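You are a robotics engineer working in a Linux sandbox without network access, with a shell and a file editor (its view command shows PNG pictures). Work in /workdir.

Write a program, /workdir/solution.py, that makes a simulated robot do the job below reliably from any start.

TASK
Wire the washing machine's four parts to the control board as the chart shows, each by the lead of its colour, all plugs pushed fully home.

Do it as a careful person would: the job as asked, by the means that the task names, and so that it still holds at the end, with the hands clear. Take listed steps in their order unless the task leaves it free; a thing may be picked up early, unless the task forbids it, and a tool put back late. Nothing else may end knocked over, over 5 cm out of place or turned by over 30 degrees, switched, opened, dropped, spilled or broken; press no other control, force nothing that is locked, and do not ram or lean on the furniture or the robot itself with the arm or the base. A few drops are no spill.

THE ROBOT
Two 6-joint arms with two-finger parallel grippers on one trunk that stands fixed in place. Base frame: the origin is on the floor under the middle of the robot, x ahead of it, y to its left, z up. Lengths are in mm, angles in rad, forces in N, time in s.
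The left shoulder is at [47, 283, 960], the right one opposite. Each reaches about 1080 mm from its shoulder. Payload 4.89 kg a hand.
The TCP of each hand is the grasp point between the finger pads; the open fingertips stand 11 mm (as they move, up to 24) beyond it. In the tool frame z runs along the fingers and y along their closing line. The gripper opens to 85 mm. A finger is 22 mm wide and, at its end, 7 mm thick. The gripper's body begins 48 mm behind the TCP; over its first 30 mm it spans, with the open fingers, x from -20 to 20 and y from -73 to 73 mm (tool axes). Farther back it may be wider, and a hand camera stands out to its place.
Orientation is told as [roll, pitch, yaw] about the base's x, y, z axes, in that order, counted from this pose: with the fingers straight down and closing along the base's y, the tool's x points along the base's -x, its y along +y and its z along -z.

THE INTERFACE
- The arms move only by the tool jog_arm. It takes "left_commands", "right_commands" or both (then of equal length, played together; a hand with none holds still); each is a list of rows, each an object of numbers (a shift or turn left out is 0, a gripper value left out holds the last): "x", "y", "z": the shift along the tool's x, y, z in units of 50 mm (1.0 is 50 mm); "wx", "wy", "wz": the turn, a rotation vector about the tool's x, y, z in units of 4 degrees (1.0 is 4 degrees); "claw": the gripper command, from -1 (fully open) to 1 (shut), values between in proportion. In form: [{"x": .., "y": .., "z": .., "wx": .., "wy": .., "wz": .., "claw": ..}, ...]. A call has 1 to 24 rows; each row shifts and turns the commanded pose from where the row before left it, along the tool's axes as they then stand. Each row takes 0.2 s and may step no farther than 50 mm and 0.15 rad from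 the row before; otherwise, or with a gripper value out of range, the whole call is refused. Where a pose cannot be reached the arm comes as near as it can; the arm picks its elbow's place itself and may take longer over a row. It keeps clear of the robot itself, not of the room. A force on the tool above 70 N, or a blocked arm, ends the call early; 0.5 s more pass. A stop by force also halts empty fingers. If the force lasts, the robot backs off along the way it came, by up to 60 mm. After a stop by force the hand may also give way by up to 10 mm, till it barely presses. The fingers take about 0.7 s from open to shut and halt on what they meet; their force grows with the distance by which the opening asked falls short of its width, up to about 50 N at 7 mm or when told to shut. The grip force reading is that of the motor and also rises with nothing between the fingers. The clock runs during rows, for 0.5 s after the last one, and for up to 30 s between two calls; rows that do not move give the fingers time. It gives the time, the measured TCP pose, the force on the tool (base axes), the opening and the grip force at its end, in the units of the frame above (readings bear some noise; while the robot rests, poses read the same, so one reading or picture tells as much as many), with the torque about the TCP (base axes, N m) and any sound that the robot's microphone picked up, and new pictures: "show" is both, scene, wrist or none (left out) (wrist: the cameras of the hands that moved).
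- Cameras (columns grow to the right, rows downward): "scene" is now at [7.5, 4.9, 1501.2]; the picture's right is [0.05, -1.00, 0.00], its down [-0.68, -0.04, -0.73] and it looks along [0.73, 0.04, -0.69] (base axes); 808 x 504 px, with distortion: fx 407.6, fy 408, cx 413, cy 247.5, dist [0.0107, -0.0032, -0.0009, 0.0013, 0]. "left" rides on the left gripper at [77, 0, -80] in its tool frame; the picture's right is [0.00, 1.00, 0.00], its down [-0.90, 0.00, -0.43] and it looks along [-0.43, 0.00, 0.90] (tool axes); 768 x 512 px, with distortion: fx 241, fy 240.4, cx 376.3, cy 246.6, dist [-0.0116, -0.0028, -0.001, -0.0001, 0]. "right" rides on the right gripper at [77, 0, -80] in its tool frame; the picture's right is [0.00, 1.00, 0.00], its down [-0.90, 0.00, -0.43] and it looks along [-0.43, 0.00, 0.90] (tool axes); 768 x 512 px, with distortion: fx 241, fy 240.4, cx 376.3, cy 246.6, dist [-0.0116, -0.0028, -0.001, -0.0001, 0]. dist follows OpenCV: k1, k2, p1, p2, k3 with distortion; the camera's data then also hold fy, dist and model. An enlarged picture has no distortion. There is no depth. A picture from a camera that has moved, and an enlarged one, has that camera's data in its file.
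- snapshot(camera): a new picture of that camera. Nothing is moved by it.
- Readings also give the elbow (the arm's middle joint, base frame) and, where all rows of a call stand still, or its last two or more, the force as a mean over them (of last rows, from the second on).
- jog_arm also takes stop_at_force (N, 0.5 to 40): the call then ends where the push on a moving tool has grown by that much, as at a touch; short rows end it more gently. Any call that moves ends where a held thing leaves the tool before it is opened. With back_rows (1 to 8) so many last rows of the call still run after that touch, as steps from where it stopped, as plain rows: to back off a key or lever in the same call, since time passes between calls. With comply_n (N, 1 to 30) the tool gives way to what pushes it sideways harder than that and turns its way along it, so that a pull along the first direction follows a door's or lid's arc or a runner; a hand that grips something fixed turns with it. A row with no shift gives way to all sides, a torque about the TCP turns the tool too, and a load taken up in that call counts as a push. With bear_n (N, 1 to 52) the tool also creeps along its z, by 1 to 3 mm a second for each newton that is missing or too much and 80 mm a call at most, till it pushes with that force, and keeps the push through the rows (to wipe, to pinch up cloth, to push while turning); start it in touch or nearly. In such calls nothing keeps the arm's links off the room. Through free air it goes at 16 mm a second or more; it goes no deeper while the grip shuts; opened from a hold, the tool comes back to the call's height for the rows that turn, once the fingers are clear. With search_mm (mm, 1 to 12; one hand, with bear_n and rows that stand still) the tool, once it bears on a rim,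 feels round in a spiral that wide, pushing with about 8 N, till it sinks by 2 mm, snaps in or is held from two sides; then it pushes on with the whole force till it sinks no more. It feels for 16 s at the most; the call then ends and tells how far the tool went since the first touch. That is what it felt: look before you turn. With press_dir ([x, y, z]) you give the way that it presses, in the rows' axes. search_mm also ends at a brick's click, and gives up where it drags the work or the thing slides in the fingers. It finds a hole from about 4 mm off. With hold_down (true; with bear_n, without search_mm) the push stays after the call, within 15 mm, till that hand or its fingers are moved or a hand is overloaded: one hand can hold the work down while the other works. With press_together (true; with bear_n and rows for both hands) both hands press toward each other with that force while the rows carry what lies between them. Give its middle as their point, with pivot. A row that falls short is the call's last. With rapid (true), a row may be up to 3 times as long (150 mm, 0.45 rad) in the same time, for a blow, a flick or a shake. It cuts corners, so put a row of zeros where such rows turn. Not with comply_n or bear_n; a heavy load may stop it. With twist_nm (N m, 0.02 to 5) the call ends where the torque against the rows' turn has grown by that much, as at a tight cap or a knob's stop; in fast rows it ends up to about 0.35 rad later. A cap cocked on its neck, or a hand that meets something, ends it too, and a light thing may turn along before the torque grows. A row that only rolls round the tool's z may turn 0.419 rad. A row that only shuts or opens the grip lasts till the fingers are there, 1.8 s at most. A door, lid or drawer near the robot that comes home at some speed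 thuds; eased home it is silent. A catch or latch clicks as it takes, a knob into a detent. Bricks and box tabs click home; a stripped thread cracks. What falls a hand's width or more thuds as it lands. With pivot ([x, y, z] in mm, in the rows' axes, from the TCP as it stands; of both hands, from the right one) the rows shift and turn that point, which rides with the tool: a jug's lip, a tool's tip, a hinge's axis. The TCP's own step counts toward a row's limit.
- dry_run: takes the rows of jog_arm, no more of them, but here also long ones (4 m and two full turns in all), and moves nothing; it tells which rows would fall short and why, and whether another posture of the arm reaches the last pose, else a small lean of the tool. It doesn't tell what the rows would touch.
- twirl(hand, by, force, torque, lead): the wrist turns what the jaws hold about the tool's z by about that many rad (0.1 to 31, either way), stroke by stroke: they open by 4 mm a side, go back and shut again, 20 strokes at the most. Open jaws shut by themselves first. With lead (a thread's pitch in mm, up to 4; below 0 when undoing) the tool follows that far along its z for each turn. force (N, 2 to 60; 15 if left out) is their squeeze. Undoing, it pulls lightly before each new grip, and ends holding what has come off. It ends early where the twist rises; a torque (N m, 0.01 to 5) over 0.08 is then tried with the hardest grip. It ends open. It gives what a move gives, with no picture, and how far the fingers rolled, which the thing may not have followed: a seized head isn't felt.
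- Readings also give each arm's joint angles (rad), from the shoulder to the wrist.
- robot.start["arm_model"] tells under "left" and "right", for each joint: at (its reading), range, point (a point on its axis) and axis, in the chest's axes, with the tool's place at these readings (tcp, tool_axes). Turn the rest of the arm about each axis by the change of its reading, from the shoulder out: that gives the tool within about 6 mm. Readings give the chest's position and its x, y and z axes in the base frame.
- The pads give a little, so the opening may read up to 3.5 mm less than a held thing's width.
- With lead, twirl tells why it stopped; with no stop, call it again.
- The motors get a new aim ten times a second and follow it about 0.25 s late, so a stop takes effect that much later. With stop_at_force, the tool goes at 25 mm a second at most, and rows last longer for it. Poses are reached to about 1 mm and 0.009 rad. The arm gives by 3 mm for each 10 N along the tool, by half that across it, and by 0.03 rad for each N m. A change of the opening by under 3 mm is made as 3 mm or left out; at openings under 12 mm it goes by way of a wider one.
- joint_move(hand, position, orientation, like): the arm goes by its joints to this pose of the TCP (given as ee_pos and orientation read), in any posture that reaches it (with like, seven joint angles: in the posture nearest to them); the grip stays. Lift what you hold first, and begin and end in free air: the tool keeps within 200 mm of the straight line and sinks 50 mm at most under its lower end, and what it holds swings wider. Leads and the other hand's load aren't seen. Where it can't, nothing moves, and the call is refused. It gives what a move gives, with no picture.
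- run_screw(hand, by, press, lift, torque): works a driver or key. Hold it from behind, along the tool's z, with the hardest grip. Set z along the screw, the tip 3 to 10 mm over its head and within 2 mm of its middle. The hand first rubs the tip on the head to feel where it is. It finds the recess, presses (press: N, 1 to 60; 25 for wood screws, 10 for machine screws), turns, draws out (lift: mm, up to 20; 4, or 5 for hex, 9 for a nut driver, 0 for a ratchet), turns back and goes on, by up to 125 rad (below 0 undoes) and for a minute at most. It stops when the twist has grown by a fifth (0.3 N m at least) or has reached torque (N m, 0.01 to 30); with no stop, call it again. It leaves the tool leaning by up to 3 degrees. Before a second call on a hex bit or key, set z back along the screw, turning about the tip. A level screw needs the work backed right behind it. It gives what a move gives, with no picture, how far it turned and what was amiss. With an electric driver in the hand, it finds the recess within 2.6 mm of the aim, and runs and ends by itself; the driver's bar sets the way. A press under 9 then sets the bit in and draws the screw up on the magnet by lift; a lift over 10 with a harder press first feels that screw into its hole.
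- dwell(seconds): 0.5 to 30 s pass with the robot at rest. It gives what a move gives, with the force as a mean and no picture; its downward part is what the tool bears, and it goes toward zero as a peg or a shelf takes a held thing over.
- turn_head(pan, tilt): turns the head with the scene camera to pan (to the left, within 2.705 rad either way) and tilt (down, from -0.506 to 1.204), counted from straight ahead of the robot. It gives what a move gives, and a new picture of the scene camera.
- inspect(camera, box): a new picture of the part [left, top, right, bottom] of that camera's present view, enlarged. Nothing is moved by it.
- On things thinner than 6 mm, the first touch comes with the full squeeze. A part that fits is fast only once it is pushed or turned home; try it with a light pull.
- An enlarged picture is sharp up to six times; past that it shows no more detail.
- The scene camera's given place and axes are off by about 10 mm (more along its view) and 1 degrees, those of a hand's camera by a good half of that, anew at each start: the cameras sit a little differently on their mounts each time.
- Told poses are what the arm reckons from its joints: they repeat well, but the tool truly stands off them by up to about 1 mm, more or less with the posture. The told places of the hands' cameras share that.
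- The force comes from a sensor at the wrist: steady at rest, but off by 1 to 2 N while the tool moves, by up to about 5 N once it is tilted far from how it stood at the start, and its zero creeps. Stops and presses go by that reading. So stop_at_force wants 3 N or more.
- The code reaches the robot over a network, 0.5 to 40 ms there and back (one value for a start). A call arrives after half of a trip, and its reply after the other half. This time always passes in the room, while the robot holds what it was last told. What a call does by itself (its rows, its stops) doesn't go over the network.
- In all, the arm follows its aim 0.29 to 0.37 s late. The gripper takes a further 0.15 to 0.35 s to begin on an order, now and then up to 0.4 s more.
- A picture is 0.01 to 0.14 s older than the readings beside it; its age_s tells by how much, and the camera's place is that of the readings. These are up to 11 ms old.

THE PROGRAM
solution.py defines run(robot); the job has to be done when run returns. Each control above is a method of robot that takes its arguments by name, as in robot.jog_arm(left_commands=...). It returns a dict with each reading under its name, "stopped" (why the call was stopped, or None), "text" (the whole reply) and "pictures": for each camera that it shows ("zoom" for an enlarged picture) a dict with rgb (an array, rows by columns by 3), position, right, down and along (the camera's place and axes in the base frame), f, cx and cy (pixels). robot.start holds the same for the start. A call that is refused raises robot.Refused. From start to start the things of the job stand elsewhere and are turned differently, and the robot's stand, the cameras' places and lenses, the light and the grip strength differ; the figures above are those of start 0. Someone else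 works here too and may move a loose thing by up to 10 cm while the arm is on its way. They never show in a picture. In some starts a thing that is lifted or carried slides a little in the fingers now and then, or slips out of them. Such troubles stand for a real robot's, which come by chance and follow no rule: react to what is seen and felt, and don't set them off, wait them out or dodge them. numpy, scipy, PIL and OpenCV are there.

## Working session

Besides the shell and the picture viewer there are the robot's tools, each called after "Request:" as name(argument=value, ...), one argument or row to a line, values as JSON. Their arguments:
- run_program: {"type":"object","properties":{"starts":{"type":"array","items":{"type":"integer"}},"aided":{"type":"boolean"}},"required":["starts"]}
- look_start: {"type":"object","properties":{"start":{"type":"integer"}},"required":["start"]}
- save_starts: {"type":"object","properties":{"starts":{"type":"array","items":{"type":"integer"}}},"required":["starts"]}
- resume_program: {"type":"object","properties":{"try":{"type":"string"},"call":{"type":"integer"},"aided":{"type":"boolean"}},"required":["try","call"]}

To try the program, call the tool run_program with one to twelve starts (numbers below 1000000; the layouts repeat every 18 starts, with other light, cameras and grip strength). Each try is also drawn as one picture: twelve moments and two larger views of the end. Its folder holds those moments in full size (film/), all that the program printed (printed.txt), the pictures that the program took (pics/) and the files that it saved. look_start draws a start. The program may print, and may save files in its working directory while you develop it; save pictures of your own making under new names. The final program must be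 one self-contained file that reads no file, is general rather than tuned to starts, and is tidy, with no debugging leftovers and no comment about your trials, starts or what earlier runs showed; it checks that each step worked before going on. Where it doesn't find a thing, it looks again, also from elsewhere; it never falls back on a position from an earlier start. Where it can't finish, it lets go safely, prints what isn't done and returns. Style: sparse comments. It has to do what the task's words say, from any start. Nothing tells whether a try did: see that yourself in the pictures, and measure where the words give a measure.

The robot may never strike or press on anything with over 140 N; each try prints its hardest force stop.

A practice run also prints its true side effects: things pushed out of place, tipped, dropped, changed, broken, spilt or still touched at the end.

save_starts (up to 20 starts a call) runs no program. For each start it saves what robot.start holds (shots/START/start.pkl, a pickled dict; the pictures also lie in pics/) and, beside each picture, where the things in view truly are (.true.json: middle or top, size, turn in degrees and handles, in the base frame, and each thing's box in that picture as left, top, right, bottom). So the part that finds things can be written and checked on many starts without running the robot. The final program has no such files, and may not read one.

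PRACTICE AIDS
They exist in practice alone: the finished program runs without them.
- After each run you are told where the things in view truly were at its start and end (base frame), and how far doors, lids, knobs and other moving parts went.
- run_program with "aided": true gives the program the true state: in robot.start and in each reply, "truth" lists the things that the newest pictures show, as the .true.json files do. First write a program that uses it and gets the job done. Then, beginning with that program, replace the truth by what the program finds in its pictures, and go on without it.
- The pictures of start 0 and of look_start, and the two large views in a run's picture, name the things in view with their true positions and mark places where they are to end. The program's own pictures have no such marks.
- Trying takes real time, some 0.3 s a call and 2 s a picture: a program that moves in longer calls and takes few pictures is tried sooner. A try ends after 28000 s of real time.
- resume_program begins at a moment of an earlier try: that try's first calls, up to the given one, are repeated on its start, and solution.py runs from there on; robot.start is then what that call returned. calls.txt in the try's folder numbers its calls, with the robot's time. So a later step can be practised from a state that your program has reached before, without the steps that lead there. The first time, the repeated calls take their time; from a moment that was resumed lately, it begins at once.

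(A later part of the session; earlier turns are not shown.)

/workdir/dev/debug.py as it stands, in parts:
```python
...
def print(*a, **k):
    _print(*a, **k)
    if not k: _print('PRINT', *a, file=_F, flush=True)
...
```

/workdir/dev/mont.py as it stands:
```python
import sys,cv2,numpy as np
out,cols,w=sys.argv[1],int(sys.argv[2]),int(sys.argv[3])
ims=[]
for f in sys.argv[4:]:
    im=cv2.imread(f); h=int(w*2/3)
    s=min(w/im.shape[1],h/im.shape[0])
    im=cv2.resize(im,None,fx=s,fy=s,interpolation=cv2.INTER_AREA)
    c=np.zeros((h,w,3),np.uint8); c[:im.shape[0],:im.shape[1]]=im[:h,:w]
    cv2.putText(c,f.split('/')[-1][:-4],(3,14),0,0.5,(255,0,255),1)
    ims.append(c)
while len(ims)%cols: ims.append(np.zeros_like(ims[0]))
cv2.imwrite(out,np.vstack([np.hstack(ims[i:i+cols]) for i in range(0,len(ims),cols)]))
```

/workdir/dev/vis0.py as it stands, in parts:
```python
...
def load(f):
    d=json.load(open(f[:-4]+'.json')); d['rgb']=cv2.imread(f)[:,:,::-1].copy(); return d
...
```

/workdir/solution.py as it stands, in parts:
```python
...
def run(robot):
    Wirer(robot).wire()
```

Request:
run_program(
  starts=[216,219,220,221,223,224,225,227,229,231,232,238],
)

```text
start 216: the program ran to its end; ended at 883 s after 343 calls; force stops 0; side effects: none; picture: runs/052_start216/film.png
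truly, at the start (base frame, mm): red lead middle [753.0, -239.0, 743.0]; red plug middle [736.0, -63.0, 747.0], turned 6.0 degrees; red plug middle [771.0, -414.0, 747.0], turned -174.0 degrees; blue lead middle [753.0, 346.0, 744.0]; blue plug middle [758.0, 524.0, 747.0], turned 1.0 degrees; blue plug middle [767.0, 171.0, 747.0], turned -179.0 degrees; yellow lead middle [660.0, -119.0, 743.0]; yellow plug middle [640.0, 57.0, 747.0], turned 6.0 degrees; yellow plug middle [679.0, -294.0, 747.0], turned -174.0 degrees; green lead middle [724.0, 189.0, 743.0]; green plug middle [764.0, 361.0, 747.0], turned -13.0 degrees; green plug middle [684.0, 17.0, 747.0], turned 167.0 degrees
truly, at the end (base frame, mm): red lead middle [837.0, 190.0, 861.0]; red plug middle [840.0, 315.0, 796.0], turned 0.0 degrees; red plug middle [840.0, 64.0, 796.0], turned -180.0 degrees; blue lead middle [886.0, 114.0, 846.0]; blue plug middle [840.0, 210.0, 796.0], turned 0.0 degrees; blue plug middle [840.0, 16.0, 796.0], turned 180.0 degrees; yellow lead middle [832.0, -12.0, 861.0]; yellow plug middle [840.0, 112.0, 796.0], turned 0.0 degrees; yellow plug middle [840.0, -130.0, 796.0], turned 180.0 degrees; green lead middle [823.0, -140.0, 822.0]; green plug middle [840.0, -32.0, 796.0], turned 0.0 degrees; green plug middle [840.0, -230.0, 796.0], turned -180.0 degrees
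all four leads are wired

start 219: the program ran to its end; ended at 1192 s after 475 calls; force stops 0; side effects: none; picture: runs/052_start219/film.png
truly, at the start (base frame, mm): red lead middle [742.0, -142.0, 743.0]; red plug middle [692.0, 27.0, 747.0], turned 13.0 degrees; red plug middle [771.0, -317.0, 747.0], turned -167.0 degrees; blue lead middle [738.0, 295.0, 743.0]; blue plug middle [748.0, 471.0, 747.0], turned -3.0 degrees; blue plug middle [728.0, 119.0, 747.0], turned 177.0 degrees; yellow lead middle [758.0, -254.0, 745.0]; yellow plug middle [723.0, -78.0, 747.0], turned 15.0 degrees; yellow plug middle [813.0, -420.0, 747.0], turned -165.0 degrees; green lead middle [784.0, 241.0, 743.0]; green plug middle [800.0, 416.0, 747.0], turned -5.0 degrees; green plug middle [768.0, 65.0, 747.0], turned 175.0 degrees
truly, at the end (base frame, mm): red lead middle [906.0, 192.0, 860.0]; red plug middle [891.0, 315.0, 796.0], turned -1.0 degrees; red plug middle [890.0, 64.0, 796.0], turned 180.0 degrees; blue lead middle [929.0, 124.0, 854.0]; blue plug middle [890.0, 210.0, 796.0], turned -1.0 degrees; blue plug middle [889.0, 16.0, 796.0], turned 180.0 degrees; yellow lead middle [876.0, -9.0, 866.0]; yellow plug middle [890.0, 112.0, 796.0], turned 0.0 degrees; yellow plug middle [890.0, -130.0, 796.0], turned 180.0 degrees; green lead middle [899.0, -140.0, 877.0]; green plug middle [890.0, -32.0, 796.0], turned 0.0 degrees; green plug middle [890.0, -230.0, 796.0], turned 180.0 degrees
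all four leads are wired

start 220: the program ran to its end; ended at 1142 s after 442 calls; force stops 0; side effects: none; picture: runs/052_start220/film.png
truly, at the start (base frame, mm): red lead middle [784.0, -266.0, 743.0]; red plug middle [753.0, -92.0, 747.0], turned 10.0 degrees; red plug middle [816.0, -439.0, 747.0], turned -170.0 degrees; blue lead middle [741.0, 272.0, 743.0]; blue plug middle [805.0, 437.0, 747.0], turned -21.0 degrees; blue plug middle [677.0, 108.0, 747.0], turned 159.0 degrees; yellow lead middle [715.0, -313.0, 743.0]; yellow plug middle [670.0, -142.0, 747.0], turned 15.0 degrees; yellow plug middle [760.0, -484.0, 747.0], turned -165.0 degrees; green lead middle [712.0, 131.0, 744.0]; green plug middle [712.0, 308.0, 748.0], turned -1.0 degrees; green plug middle [712.0, -45.0, 747.0], turned 180.0 degrees
truly, at the end (base frame, mm): red lead middle [858.0, 145.0, 849.0]; red plug middle [840.0, 265.0, 796.0], turned -1.0 degrees; red plug middle [839.0, 14.0, 796.0], turned 180.0 degrees; blue lead middle [870.0, 47.0, 857.0]; blue plug middle [840.0, 160.0, 796.0], turned 0.0 degrees; blue plug middle [840.0, -34.0, 796.0], turned 0.0 degrees; yellow lead middle [866.0, -58.0, 845.0]; yellow plug middle [840.0, 62.0, 796.0], turned 0.0 degrees; yellow plug middle [840.0, -180.0, 796.0], turned 180.0 degrees; green lead middle [836.0, -175.0, 876.0]; green plug middle [840.0, -83.0, 796.0], turned 0.0 degrees; green plug middle [840.0, -281.0, 796.0], turned -180.0 degrees
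all four leads are wired

start 221: the program ran to its end; ended at 907 s after 353 calls; force stops 0; side effects: none; picture: runs/052_start221/film.png
truly, at the start (base frame, mm): red lead middle [784.0, -270.0, 747.0]; red plug middle [757.0, -95.0, 747.0], turned 8.0 degrees; red plug middle [808.0, -444.0, 748.0], turned -172.0 degrees; blue lead middle [687.0, 142.0, 743.0]; blue plug middle [709.0, 317.0, 747.0], turned -7.0 degrees; blue plug middle [665.0, -34.0, 747.0], turned 173.0 degrees; yellow lead middle [760.0, -372.0, 743.0]; yellow plug middle [699.0, -206.0, 747.0], turned 20.0 degrees; yellow plug middle [821.0, -537.0, 747.0], turned -160.0 degrees; green lead middle [761.0, 199.0, 743.0]; green plug middle [754.0, 375.0, 747.0], turned 2.0 degrees; green plug middle [767.0, 22.0, 747.0], turned -178.0 degrees
truly, at the end (base frame, mm): red lead middle [851.0, 85.0, 857.0]; red plug middle [840.0, 215.0, 796.0], turned 0.0 degrees; red plug middle [840.0, -36.0, 796.0], turned 180.0 degrees; blue lead middle [886.0, 21.0, 843.0]; blue plug middle [840.0, 110.0, 796.0], turned 0.0 degrees; blue plug middle [840.0, -84.0, 796.0], turned 180.0 degrees; yellow lead middle [837.0, -110.0, 868.0]; yellow plug middle [840.0, 12.0, 796.0], turned 0.0 degrees; yellow plug middle [840.0, -230.0, 796.0], turned 180.0 degrees; green lead middle [860.0, -221.0, 872.0]; green plug middle [840.0, -132.0, 796.0], turned 0.0 degrees; green plug middle [840.0, -330.0, 796.0], turned 180.0 degrees
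the plug has slipped out of the fingers
all four leads are wired

start 223: the program ran to its end; ended at 868 s after 337 calls; force stops 0; side effects: none; picture: runs/052_start223/film.png
truly, at the start (base frame, mm): red lead middle [747.0, -240.0, 743.0]; red plug middle [738.0, -63.0, 747.0], turned 3.0 degrees; red plug middle [757.0, -416.0, 747.0], turned -177.0 degrees; blue lead middle [655.0, 205.0, 743.0]; blue plug middle [658.0, 381.0, 747.0], turned -1.0 degrees; blue plug middle [651.0, 28.0, 747.0], turned 179.0 degrees; yellow lead middle [676.0, -241.0, 743.0]; yellow plug middle [648.0, -66.0, 747.0], turned 9.0 degrees; yellow plug middle [704.0, -415.0, 747.0], turned -171.0 degrees; green lead middle [715.0, 239.0, 743.0]; green plug middle [708.0, 415.0, 747.0], turned 2.0 degrees; green plug middle [721.0, 63.0, 747.0], turned -178.0 degrees
truly, at the end (base frame, mm): red lead middle [852.0, 142.0, 861.0]; red plug middle [840.0, 265.0, 796.0], turned -1.0 degrees; red plug middle [840.0, 14.0, 796.0], turned 180.0 degrees; blue lead middle [887.0, 72.0, 840.0]; blue plug middle [840.0, 160.0, 796.0], turned 0.0 degrees; blue plug middle [840.0, -34.0, 796.0], turned 180.0 degrees; yellow lead middle [837.0, -63.0, 867.0]; yellow plug middle [840.0, 61.0, 796.0], turned 0.0 degrees; yellow plug middle [840.0, -180.0, 796.0], turned 180.0 degrees; green lead middle [862.0, -163.0, 852.0]; green plug middle [840.0, -83.0, 796.0], turned 180.0 degrees; green plug middle [840.0, -280.0, 796.0], turned 180.0 degrees
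all four leads are wired

start 224: the program ran to its end; ended at 951 s after 379 calls; force stops 0; side effects: none; picture: runs/052_start224/film.png
truly, at the start (base frame, mm): red lead middle [735.0, -243.0, 743.0]; red plug middle [739.0, -66.0, 747.0], turned -1.0 degrees; red plug middle [732.0, -419.0, 747.0], turned 179.0 degrees; blue lead middle [659.0, 197.0, 743.0]; blue plug middle [639.0, 372.0, 747.0], turned 7.0 degrees; blue plug middle [679.0, 21.0, 747.0], turned -173.0 degrees; yellow lead middle [699.0, -237.0, 743.0]; yellow plug middle [700.0, -60.0, 747.0], turned 0.0 degrees; yellow plug middle [698.0, -413.0, 747.0], turned 180.0 degrees; green lead middle [764.0, 253.0, 743.0]; green plug middle [801.0, 426.0, 747.0], turned -11.0 degrees; green plug middle [735.0, 79.0, 747.0], turned 169.0 degrees
truly, at the end (base frame, mm): red lead middle [855.0, 143.0, 860.0]; red plug middle [840.0, 265.0, 796.0], turned -1.0 degrees; red plug middle [840.0, 14.0, 796.0], turned 180.0 degrees; blue lead middle [886.0, 72.0, 841.0]; blue plug middle [840.0, 160.0, 796.0], turned 0.0 degrees; blue plug middle [840.0, -34.0, 796.0], turned 180.0 degrees; yellow lead middle [845.0, -61.0, 866.0]; yellow plug middle [840.0, 62.0, 796.0], turned 0.0 degrees; yellow plug middle [840.0, -180.0, 796.0], turned 180.0 degrees; green lead middle [819.0, -187.0, 874.0]; green plug middle [840.0, -82.0, 796.0], turned 0.0 degrees; green plug middle [840.0, -280.0, 796.0], turned 180.0 degrees
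all four leads are wired

start 225: the program ran to its end; ended at 950 s after 373 calls; force stops 0; side effects: none; picture: runs/052_start225/film.png
truly, at the start (base frame, mm): red lead middle [754.0, -276.0, 743.0]; red plug middle [745.0, -100.0, 747.0], turned 3.0 degrees; red plug middle [763.0, -452.0, 747.0], turned -177.0 degrees; blue lead middle [640.0, 180.0, 743.0]; blue plug middle [641.0, 356.0, 747.0], turned 0.0 degrees; blue plug middle [640.0, 3.0, 747.0], turned 180.0 degrees; yellow lead middle [680.0, -173.0, 743.0]; yellow plug middle [688.0, 4.0, 747.0], turned -2.0 degrees; yellow plug middle [673.0, -349.0, 747.0], turned 178.0 degrees; green lead middle [766.0, 218.0, 743.0]; green plug middle [817.0, 388.0, 747.0], turned -13.0 degrees; green plug middle [740.0, 44.0, 747.0], turned 167.0 degrees
truly, at the end (base frame, mm): red lead middle [855.0, 142.0, 860.0]; red plug middle [840.0, 265.0, 796.0], turned -1.0 degrees; red plug middle [840.0, 14.0, 796.0], turned -180.0 degrees; blue lead middle [884.0, 72.0, 848.0]; blue plug middle [840.0, 160.0, 796.0], turned 0.0 degrees; blue plug middle [840.0, -34.0, 796.0], turned 180.0 degrees; yellow lead middle [860.0, -62.0, 863.0]; yellow plug middle [840.0, 62.0, 796.0], turned 0.0 degrees; yellow plug middle [840.0, -180.0, 796.0], turned 180.0 degrees; green lead middle [856.0, -161.0, 849.0]; green plug middle [840.0, -82.0, 796.0], turned 180.0 degrees; green plug middle [840.0, -280.0, 796.0], turned 180.0 degrees
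the plug has slipped out of the fingers
the plug has slipped out of the fingers
all four leads are wired

start 227: the program ran to its end; ended at 923 s after 357 calls; force stops 0; side effects: none; picture: runs/052_start227/film.png
truly, at the start (base frame, mm): red lead middle [723.0, -253.0, 743.0]; red plug middle [723.0, -78.0, 747.0], turned 1.0 degrees; red plug middle [724.0, -427.0, 747.0], turned -178.0 degrees; blue lead middle [682.0, 233.0, 744.0]; blue plug middle [682.0, 409.0, 747.0], turned -1.0 degrees; blue plug middle [673.0, 56.0, 748.0], turned 172.0 degrees; yellow lead middle [713.0, -277.0, 744.0]; yellow plug middle [662.0, -105.0, 747.0], turned 9.0 degrees; yellow plug middle [772.0, -445.0, 747.0], turned -166.0 degrees; green lead middle [681.0, 156.0, 743.0]; green plug middle [715.0, 329.0, 747.0], turned -11.0 degrees; green plug middle [647.0, -16.0, 747.0], turned 170.0 degrees
truly, at the end (base frame, mm): red lead middle [854.0, 141.0, 858.0]; red plug middle [840.0, 265.0, 796.0], turned 0.0 degrees; red plug middle [840.0, 14.0, 796.0], turned 180.0 degrees; blue lead middle [847.0, 72.0, 877.0]; blue plug middle [840.0, 160.0, 796.0], turned 0.0 degrees; blue plug middle [840.0, -34.0, 796.0], turned -180.0 degrees; yellow lead middle [825.0, -65.0, 864.0]; yellow plug middle [840.0, 62.0, 796.0], turned 0.0 degrees; yellow plug middle [840.0, -180.0, 796.0], turned 180.0 degrees; green lead middle [864.0, -163.0, 853.0]; green plug middle [840.0, -82.0, 796.0], turned 180.0 degrees; green plug middle [840.0, -280.0, 796.0], turned -180.0 degrees
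all four leads are wired

start 229: the program ran to its end; ended at 816 s after 324 calls; force stops 0; side effects: none; picture: runs/052_start229/film.png
truly, at the start (base frame, mm): red lead middle [753.0, -234.0, 743.0]; red plug middle [751.0, -57.0, 747.0], turned 1.0 degrees; red plug middle [755.0, -410.0, 747.0], turned -179.0 degrees; blue lead middle [671.0, 241.0, 743.0]; blue plug middle [660.0, 417.0, 747.0], turned 3.0 degrees; blue plug middle [681.0, 64.0, 747.0], turned -177.0 degrees; yellow lead middle [664.0, -210.0, 743.0]; yellow plug middle [676.0, -34.0, 747.0], turned -4.0 degrees; yellow plug middle [652.0, -386.0, 747.0], turned 176.0 degrees; green lead middle [754.0, 214.0, 743.0]; green plug middle [762.0, 391.0, 747.0], turned -3.0 degrees; green plug middle [745.0, 38.0, 747.0], turned 177.0 degrees
truly, at the end (base frame, mm): red lead middle [846.0, 138.0, 864.0]; red plug middle [840.0, 264.0, 796.0], turned 0.0 degrees; red plug middle [840.0, 14.0, 796.0], turned 180.0 degrees; blue lead middle [883.0, 75.0, 833.0]; blue plug middle [840.0, 160.0, 796.0], turned 0.0 degrees; blue plug middle [839.0, -34.0, 796.0], turned 180.0 degrees; yellow lead middle [833.0, -64.0, 866.0]; yellow plug middle [840.0, 62.0, 796.0], turned 0.0 degrees; yellow plug middle [840.0, -180.0, 796.0], turned -180.0 degrees; green lead middle [845.0, -189.0, 878.0]; green plug middle [840.0, -82.0, 796.0], turned 0.0 degrees; green plug middle [840.0, -280.0, 796.0], turned 180.0 degrees
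all four leads are wired

start 231: the program ran to its end; ended at 1141 s after 462 calls; force stops 0; side effects: none; picture: runs/052_start231/film.png
truly, at the start (base frame, mm): red lead middle [720.0, -213.0, 744.0]; red plug middle [723.0, -38.0, 747.0], turned 0.0 degrees; red plug middle [732.0, -384.0, 748.0], turned -168.0 degrees; blue lead middle [672.0, 216.0, 743.0]; blue plug middle [685.0, 392.0, 747.0], turned -4.0 degrees; blue plug middle [660.0, 40.0, 747.0], turned 176.0 degrees; yellow lead middle [695.0, -290.0, 744.0]; yellow plug middle [701.0, -114.0, 747.0], turned -2.0 degrees; yellow plug middle [690.0, -465.0, 747.0], turned 178.0 degrees; green lead middle [757.0, 254.0, 743.0]; green plug middle [784.0, 428.0, 747.0], turned -9.0 degrees; green plug middle [730.0, 79.0, 747.0], turned 171.0 degrees
truly, at the end (base frame, mm): red lead middle [866.0, 144.0, 848.0]; red plug middle [840.0, 265.0, 796.0], turned 0.0 degrees; red plug middle [840.0, 13.0, 796.0], turned -180.0 degrees; blue lead middle [885.0, 68.0, 842.0]; blue plug middle [840.0, 160.0, 796.0], turned -1.0 degrees; blue plug middle [840.0, -34.0, 796.0], turned 180.0 degrees; yellow lead middle [845.0, -50.0, 858.0]; yellow plug middle [840.0, -180.0, 796.0], turned 180.0 degrees; yellow plug middle [840.0, 61.0, 796.0], turned 180.0 degrees; green lead middle [872.0, -164.0, 843.0]; green plug middle [840.0, -83.0, 796.0], turned 180.0 degrees; green plug middle [840.0, -280.0, 796.0], turned 180.0 degrees
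the yellow plug can't be reached
all four leads are wired

start 232: the program ran to its end; ended at 843 s after 330 calls; force stops 0; side effects: none; picture: runs/052_start232/film.png
truly, at the start (base frame, mm): red lead middle [755.0, -151.0, 743.0]; red plug middle [721.0, 23.0, 747.0], turned 11.0 degrees; red plug middle [788.0, -324.0, 747.0], turned -169.0 degrees; blue lead middle [771.0, 389.0, 743.0]; blue plug middle [782.0, 565.0, 747.0], turned -4.0 degrees; blue plug middle [760.0, 213.0, 747.0], turned 176.0 degrees; yellow lead middle [694.0, -65.0, 743.0]; yellow plug middle [705.0, 111.0, 747.0], turned -4.0 degrees; yellow plug middle [686.0, -241.0, 747.0], turned 177.0 degrees; green lead middle [687.0, 222.0, 743.0]; green plug middle [717.0, 395.0, 747.0], turned -10.0 degrees; green plug middle [655.0, 48.0, 747.0], turned 170.0 degrees
truly, at the end (base frame, mm): red lead middle [840.0, 235.0, 862.0]; red plug middle [840.0, 365.0, 796.0], turned 0.0 degrees; red plug middle [840.0, 113.0, 796.0], turned 180.0 degrees; blue lead middle [891.0, 170.0, 842.0]; blue plug middle [840.0, 260.0, 796.0], turned 0.0 degrees; blue plug middle [840.0, 66.0, 796.0], turned 180.0 degrees; yellow lead middle [841.0, 43.0, 864.0]; yellow plug middle [840.0, 162.0, 796.0], turned 0.0 degrees; yellow plug middle [840.0, -80.0, 796.0], turned 180.0 degrees; green lead middle [877.0, -74.0, 853.0]; green plug middle [840.0, 18.0, 796.0], turned 0.0 degrees; green plug middle [840.0, -180.0, 796.0], turned 180.0 degrees
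the plug has slipped out of the fingers
all four leads are wired

start 238: the program ran to its end; ended at 914 s after 355 calls; force stops 0; side effects: none; picture: runs/052_start238/film.png
truly, at the start (base frame, mm): red lead middle [784.0, -266.0, 743.0]; red plug middle [753.0, -92.0, 747.0], turned 10.0 degrees; red plug middle [816.0, -439.0, 747.0], turned -170.0 degrees; blue lead middle [741.0, 272.0, 743.0]; blue plug middle [805.0, 437.0, 747.0], turned -21.0 degrees; blue plug middle [677.0, 108.0, 747.0], turned 159.0 degrees; yellow lead middle [715.0, -313.0, 743.0]; yellow plug middle [670.0, -142.0, 747.0], turned 15.0 degrees; yellow plug middle [760.0, -484.0, 747.0], turned -165.0 degrees; green lead middle [712.0, 131.0, 744.0]; green plug middle [712.0, 308.0, 748.0], turned -1.0 degrees; green plug middle [712.0, -45.0, 747.0], turned 180.0 degrees
truly, at the end (base frame, mm): red lead middle [847.0, 141.0, 859.0]; red plug middle [840.0, 265.0, 796.0], turned -1.0 degrees; red plug middle [840.0, 14.0, 796.0], turned 180.0 degrees; blue lead middle [839.0, 63.0, 880.0]; blue plug middle [840.0, 159.0, 796.0], turned 0.0 degrees; blue plug middle [840.0, -34.0, 796.0], turned -179.0 degrees; yellow lead middle [865.0, -57.0, 858.0]; yellow plug middle [840.0, 62.0, 796.0], turned 0.0 degrees; yellow plug middle [840.0, -180.0, 796.0], turned 180.0 degrees; green lead middle [861.0, -166.0, 863.0]; green plug middle [840.0, -82.0, 796.0], turned 180.0 degrees; green plug middle [840.0, -280.0, 796.0], turned 180.0 degrees
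all four leads are wired
```

```bash
cd /workdir; md5sum solution.py /tmp/final_v12.py runs/052_start231/solution.py; tail -3 solution.py; for r in runs/052_*; do echo "$r: $(tr '\n' ';' < $r/printed.txt)"; done; python3 - <<'EOF'
import json,glob,subprocess
R='runs/052_start231'
calls=[l.split() for l in open(R+'/calls.txt')]
pc=[int(c[0]) for c in calls if c[3] in('inspect','snapshot')]
pics=sorted((f for f in glob.glob(R+'/pics/*.png') if '/000_' not in f),key=lambda f:int(f.split('/')[-1].split('_')[0]))
head=[(k,f) for k,f in zip(pc,pics) if json.load(open(f[:-4]+'.json'))['position'][2]>1450 and k>36]
right=head[0::2]; print([k for k,_ in right])
subprocess.run(['python3','dev/mont.py','/tmp/m.png','3','560']+[f for _,f in right[-9:]])
EOF
```

```text
cc7393abdee10d3fccb0bfbb08d202e4  solution.py
cc7393abdee10d3fccb0bfbb08d202e4  /tmp/final_v12.py
cc7393abdee10d3fccb0bfbb08d202e4  runs/052_start231/solution.py

def run(robot):
    Wirer(robot).wire()
runs/052_start216: all four leads are wired;
runs/052_start219: all four leads are wired;
runs/052_start220: all four leads are wired;
runs/052_start221: the plug has slipped out of the fingers;all four leads are wired;
runs/052_start223: all four leads are wired;
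runs/052_start224: all four leads are wired;
runs/052_start225: the plug has slipped out of the fingers;the plug has slipped out of the fingers;all four leads are wired;
runs/052_start227: all four leads are wired;
runs/052_start229: all four leads are wired;
runs/052_start231: the yellow plug can't be reached;all four leads are wired;
runs/052_start232: the plug has slipped out of the fingers;all four leads are wired;
runs/052_start238: all four leads are wired;
[37, 56, 75, 104, 131, 153, 182, 209, 230, 258, 285, 294, 313, 332, 351, 370, 389, 416]
```

View /workdir/runs/052_start231/film.png

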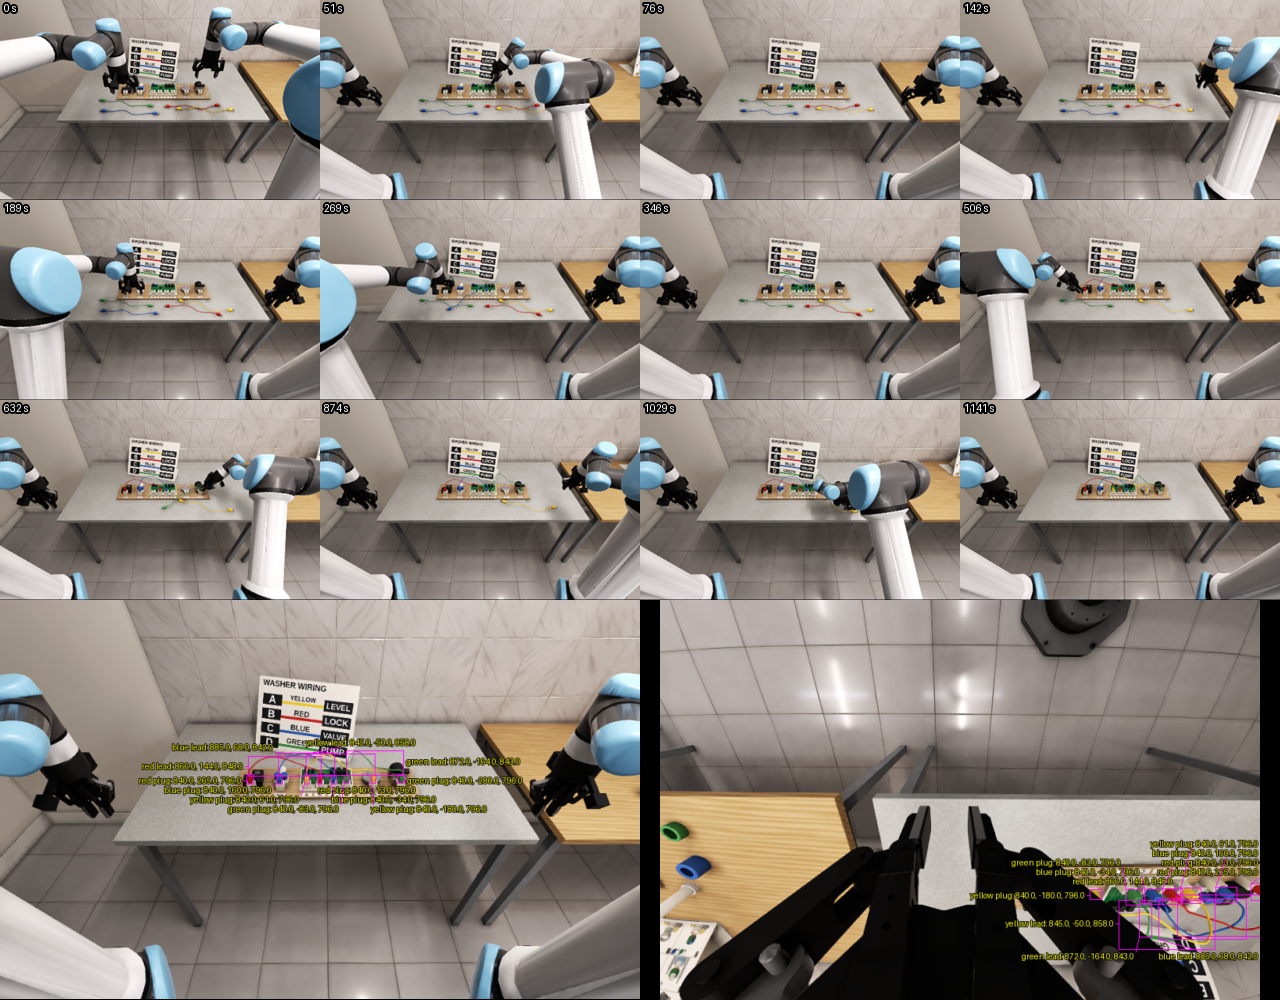

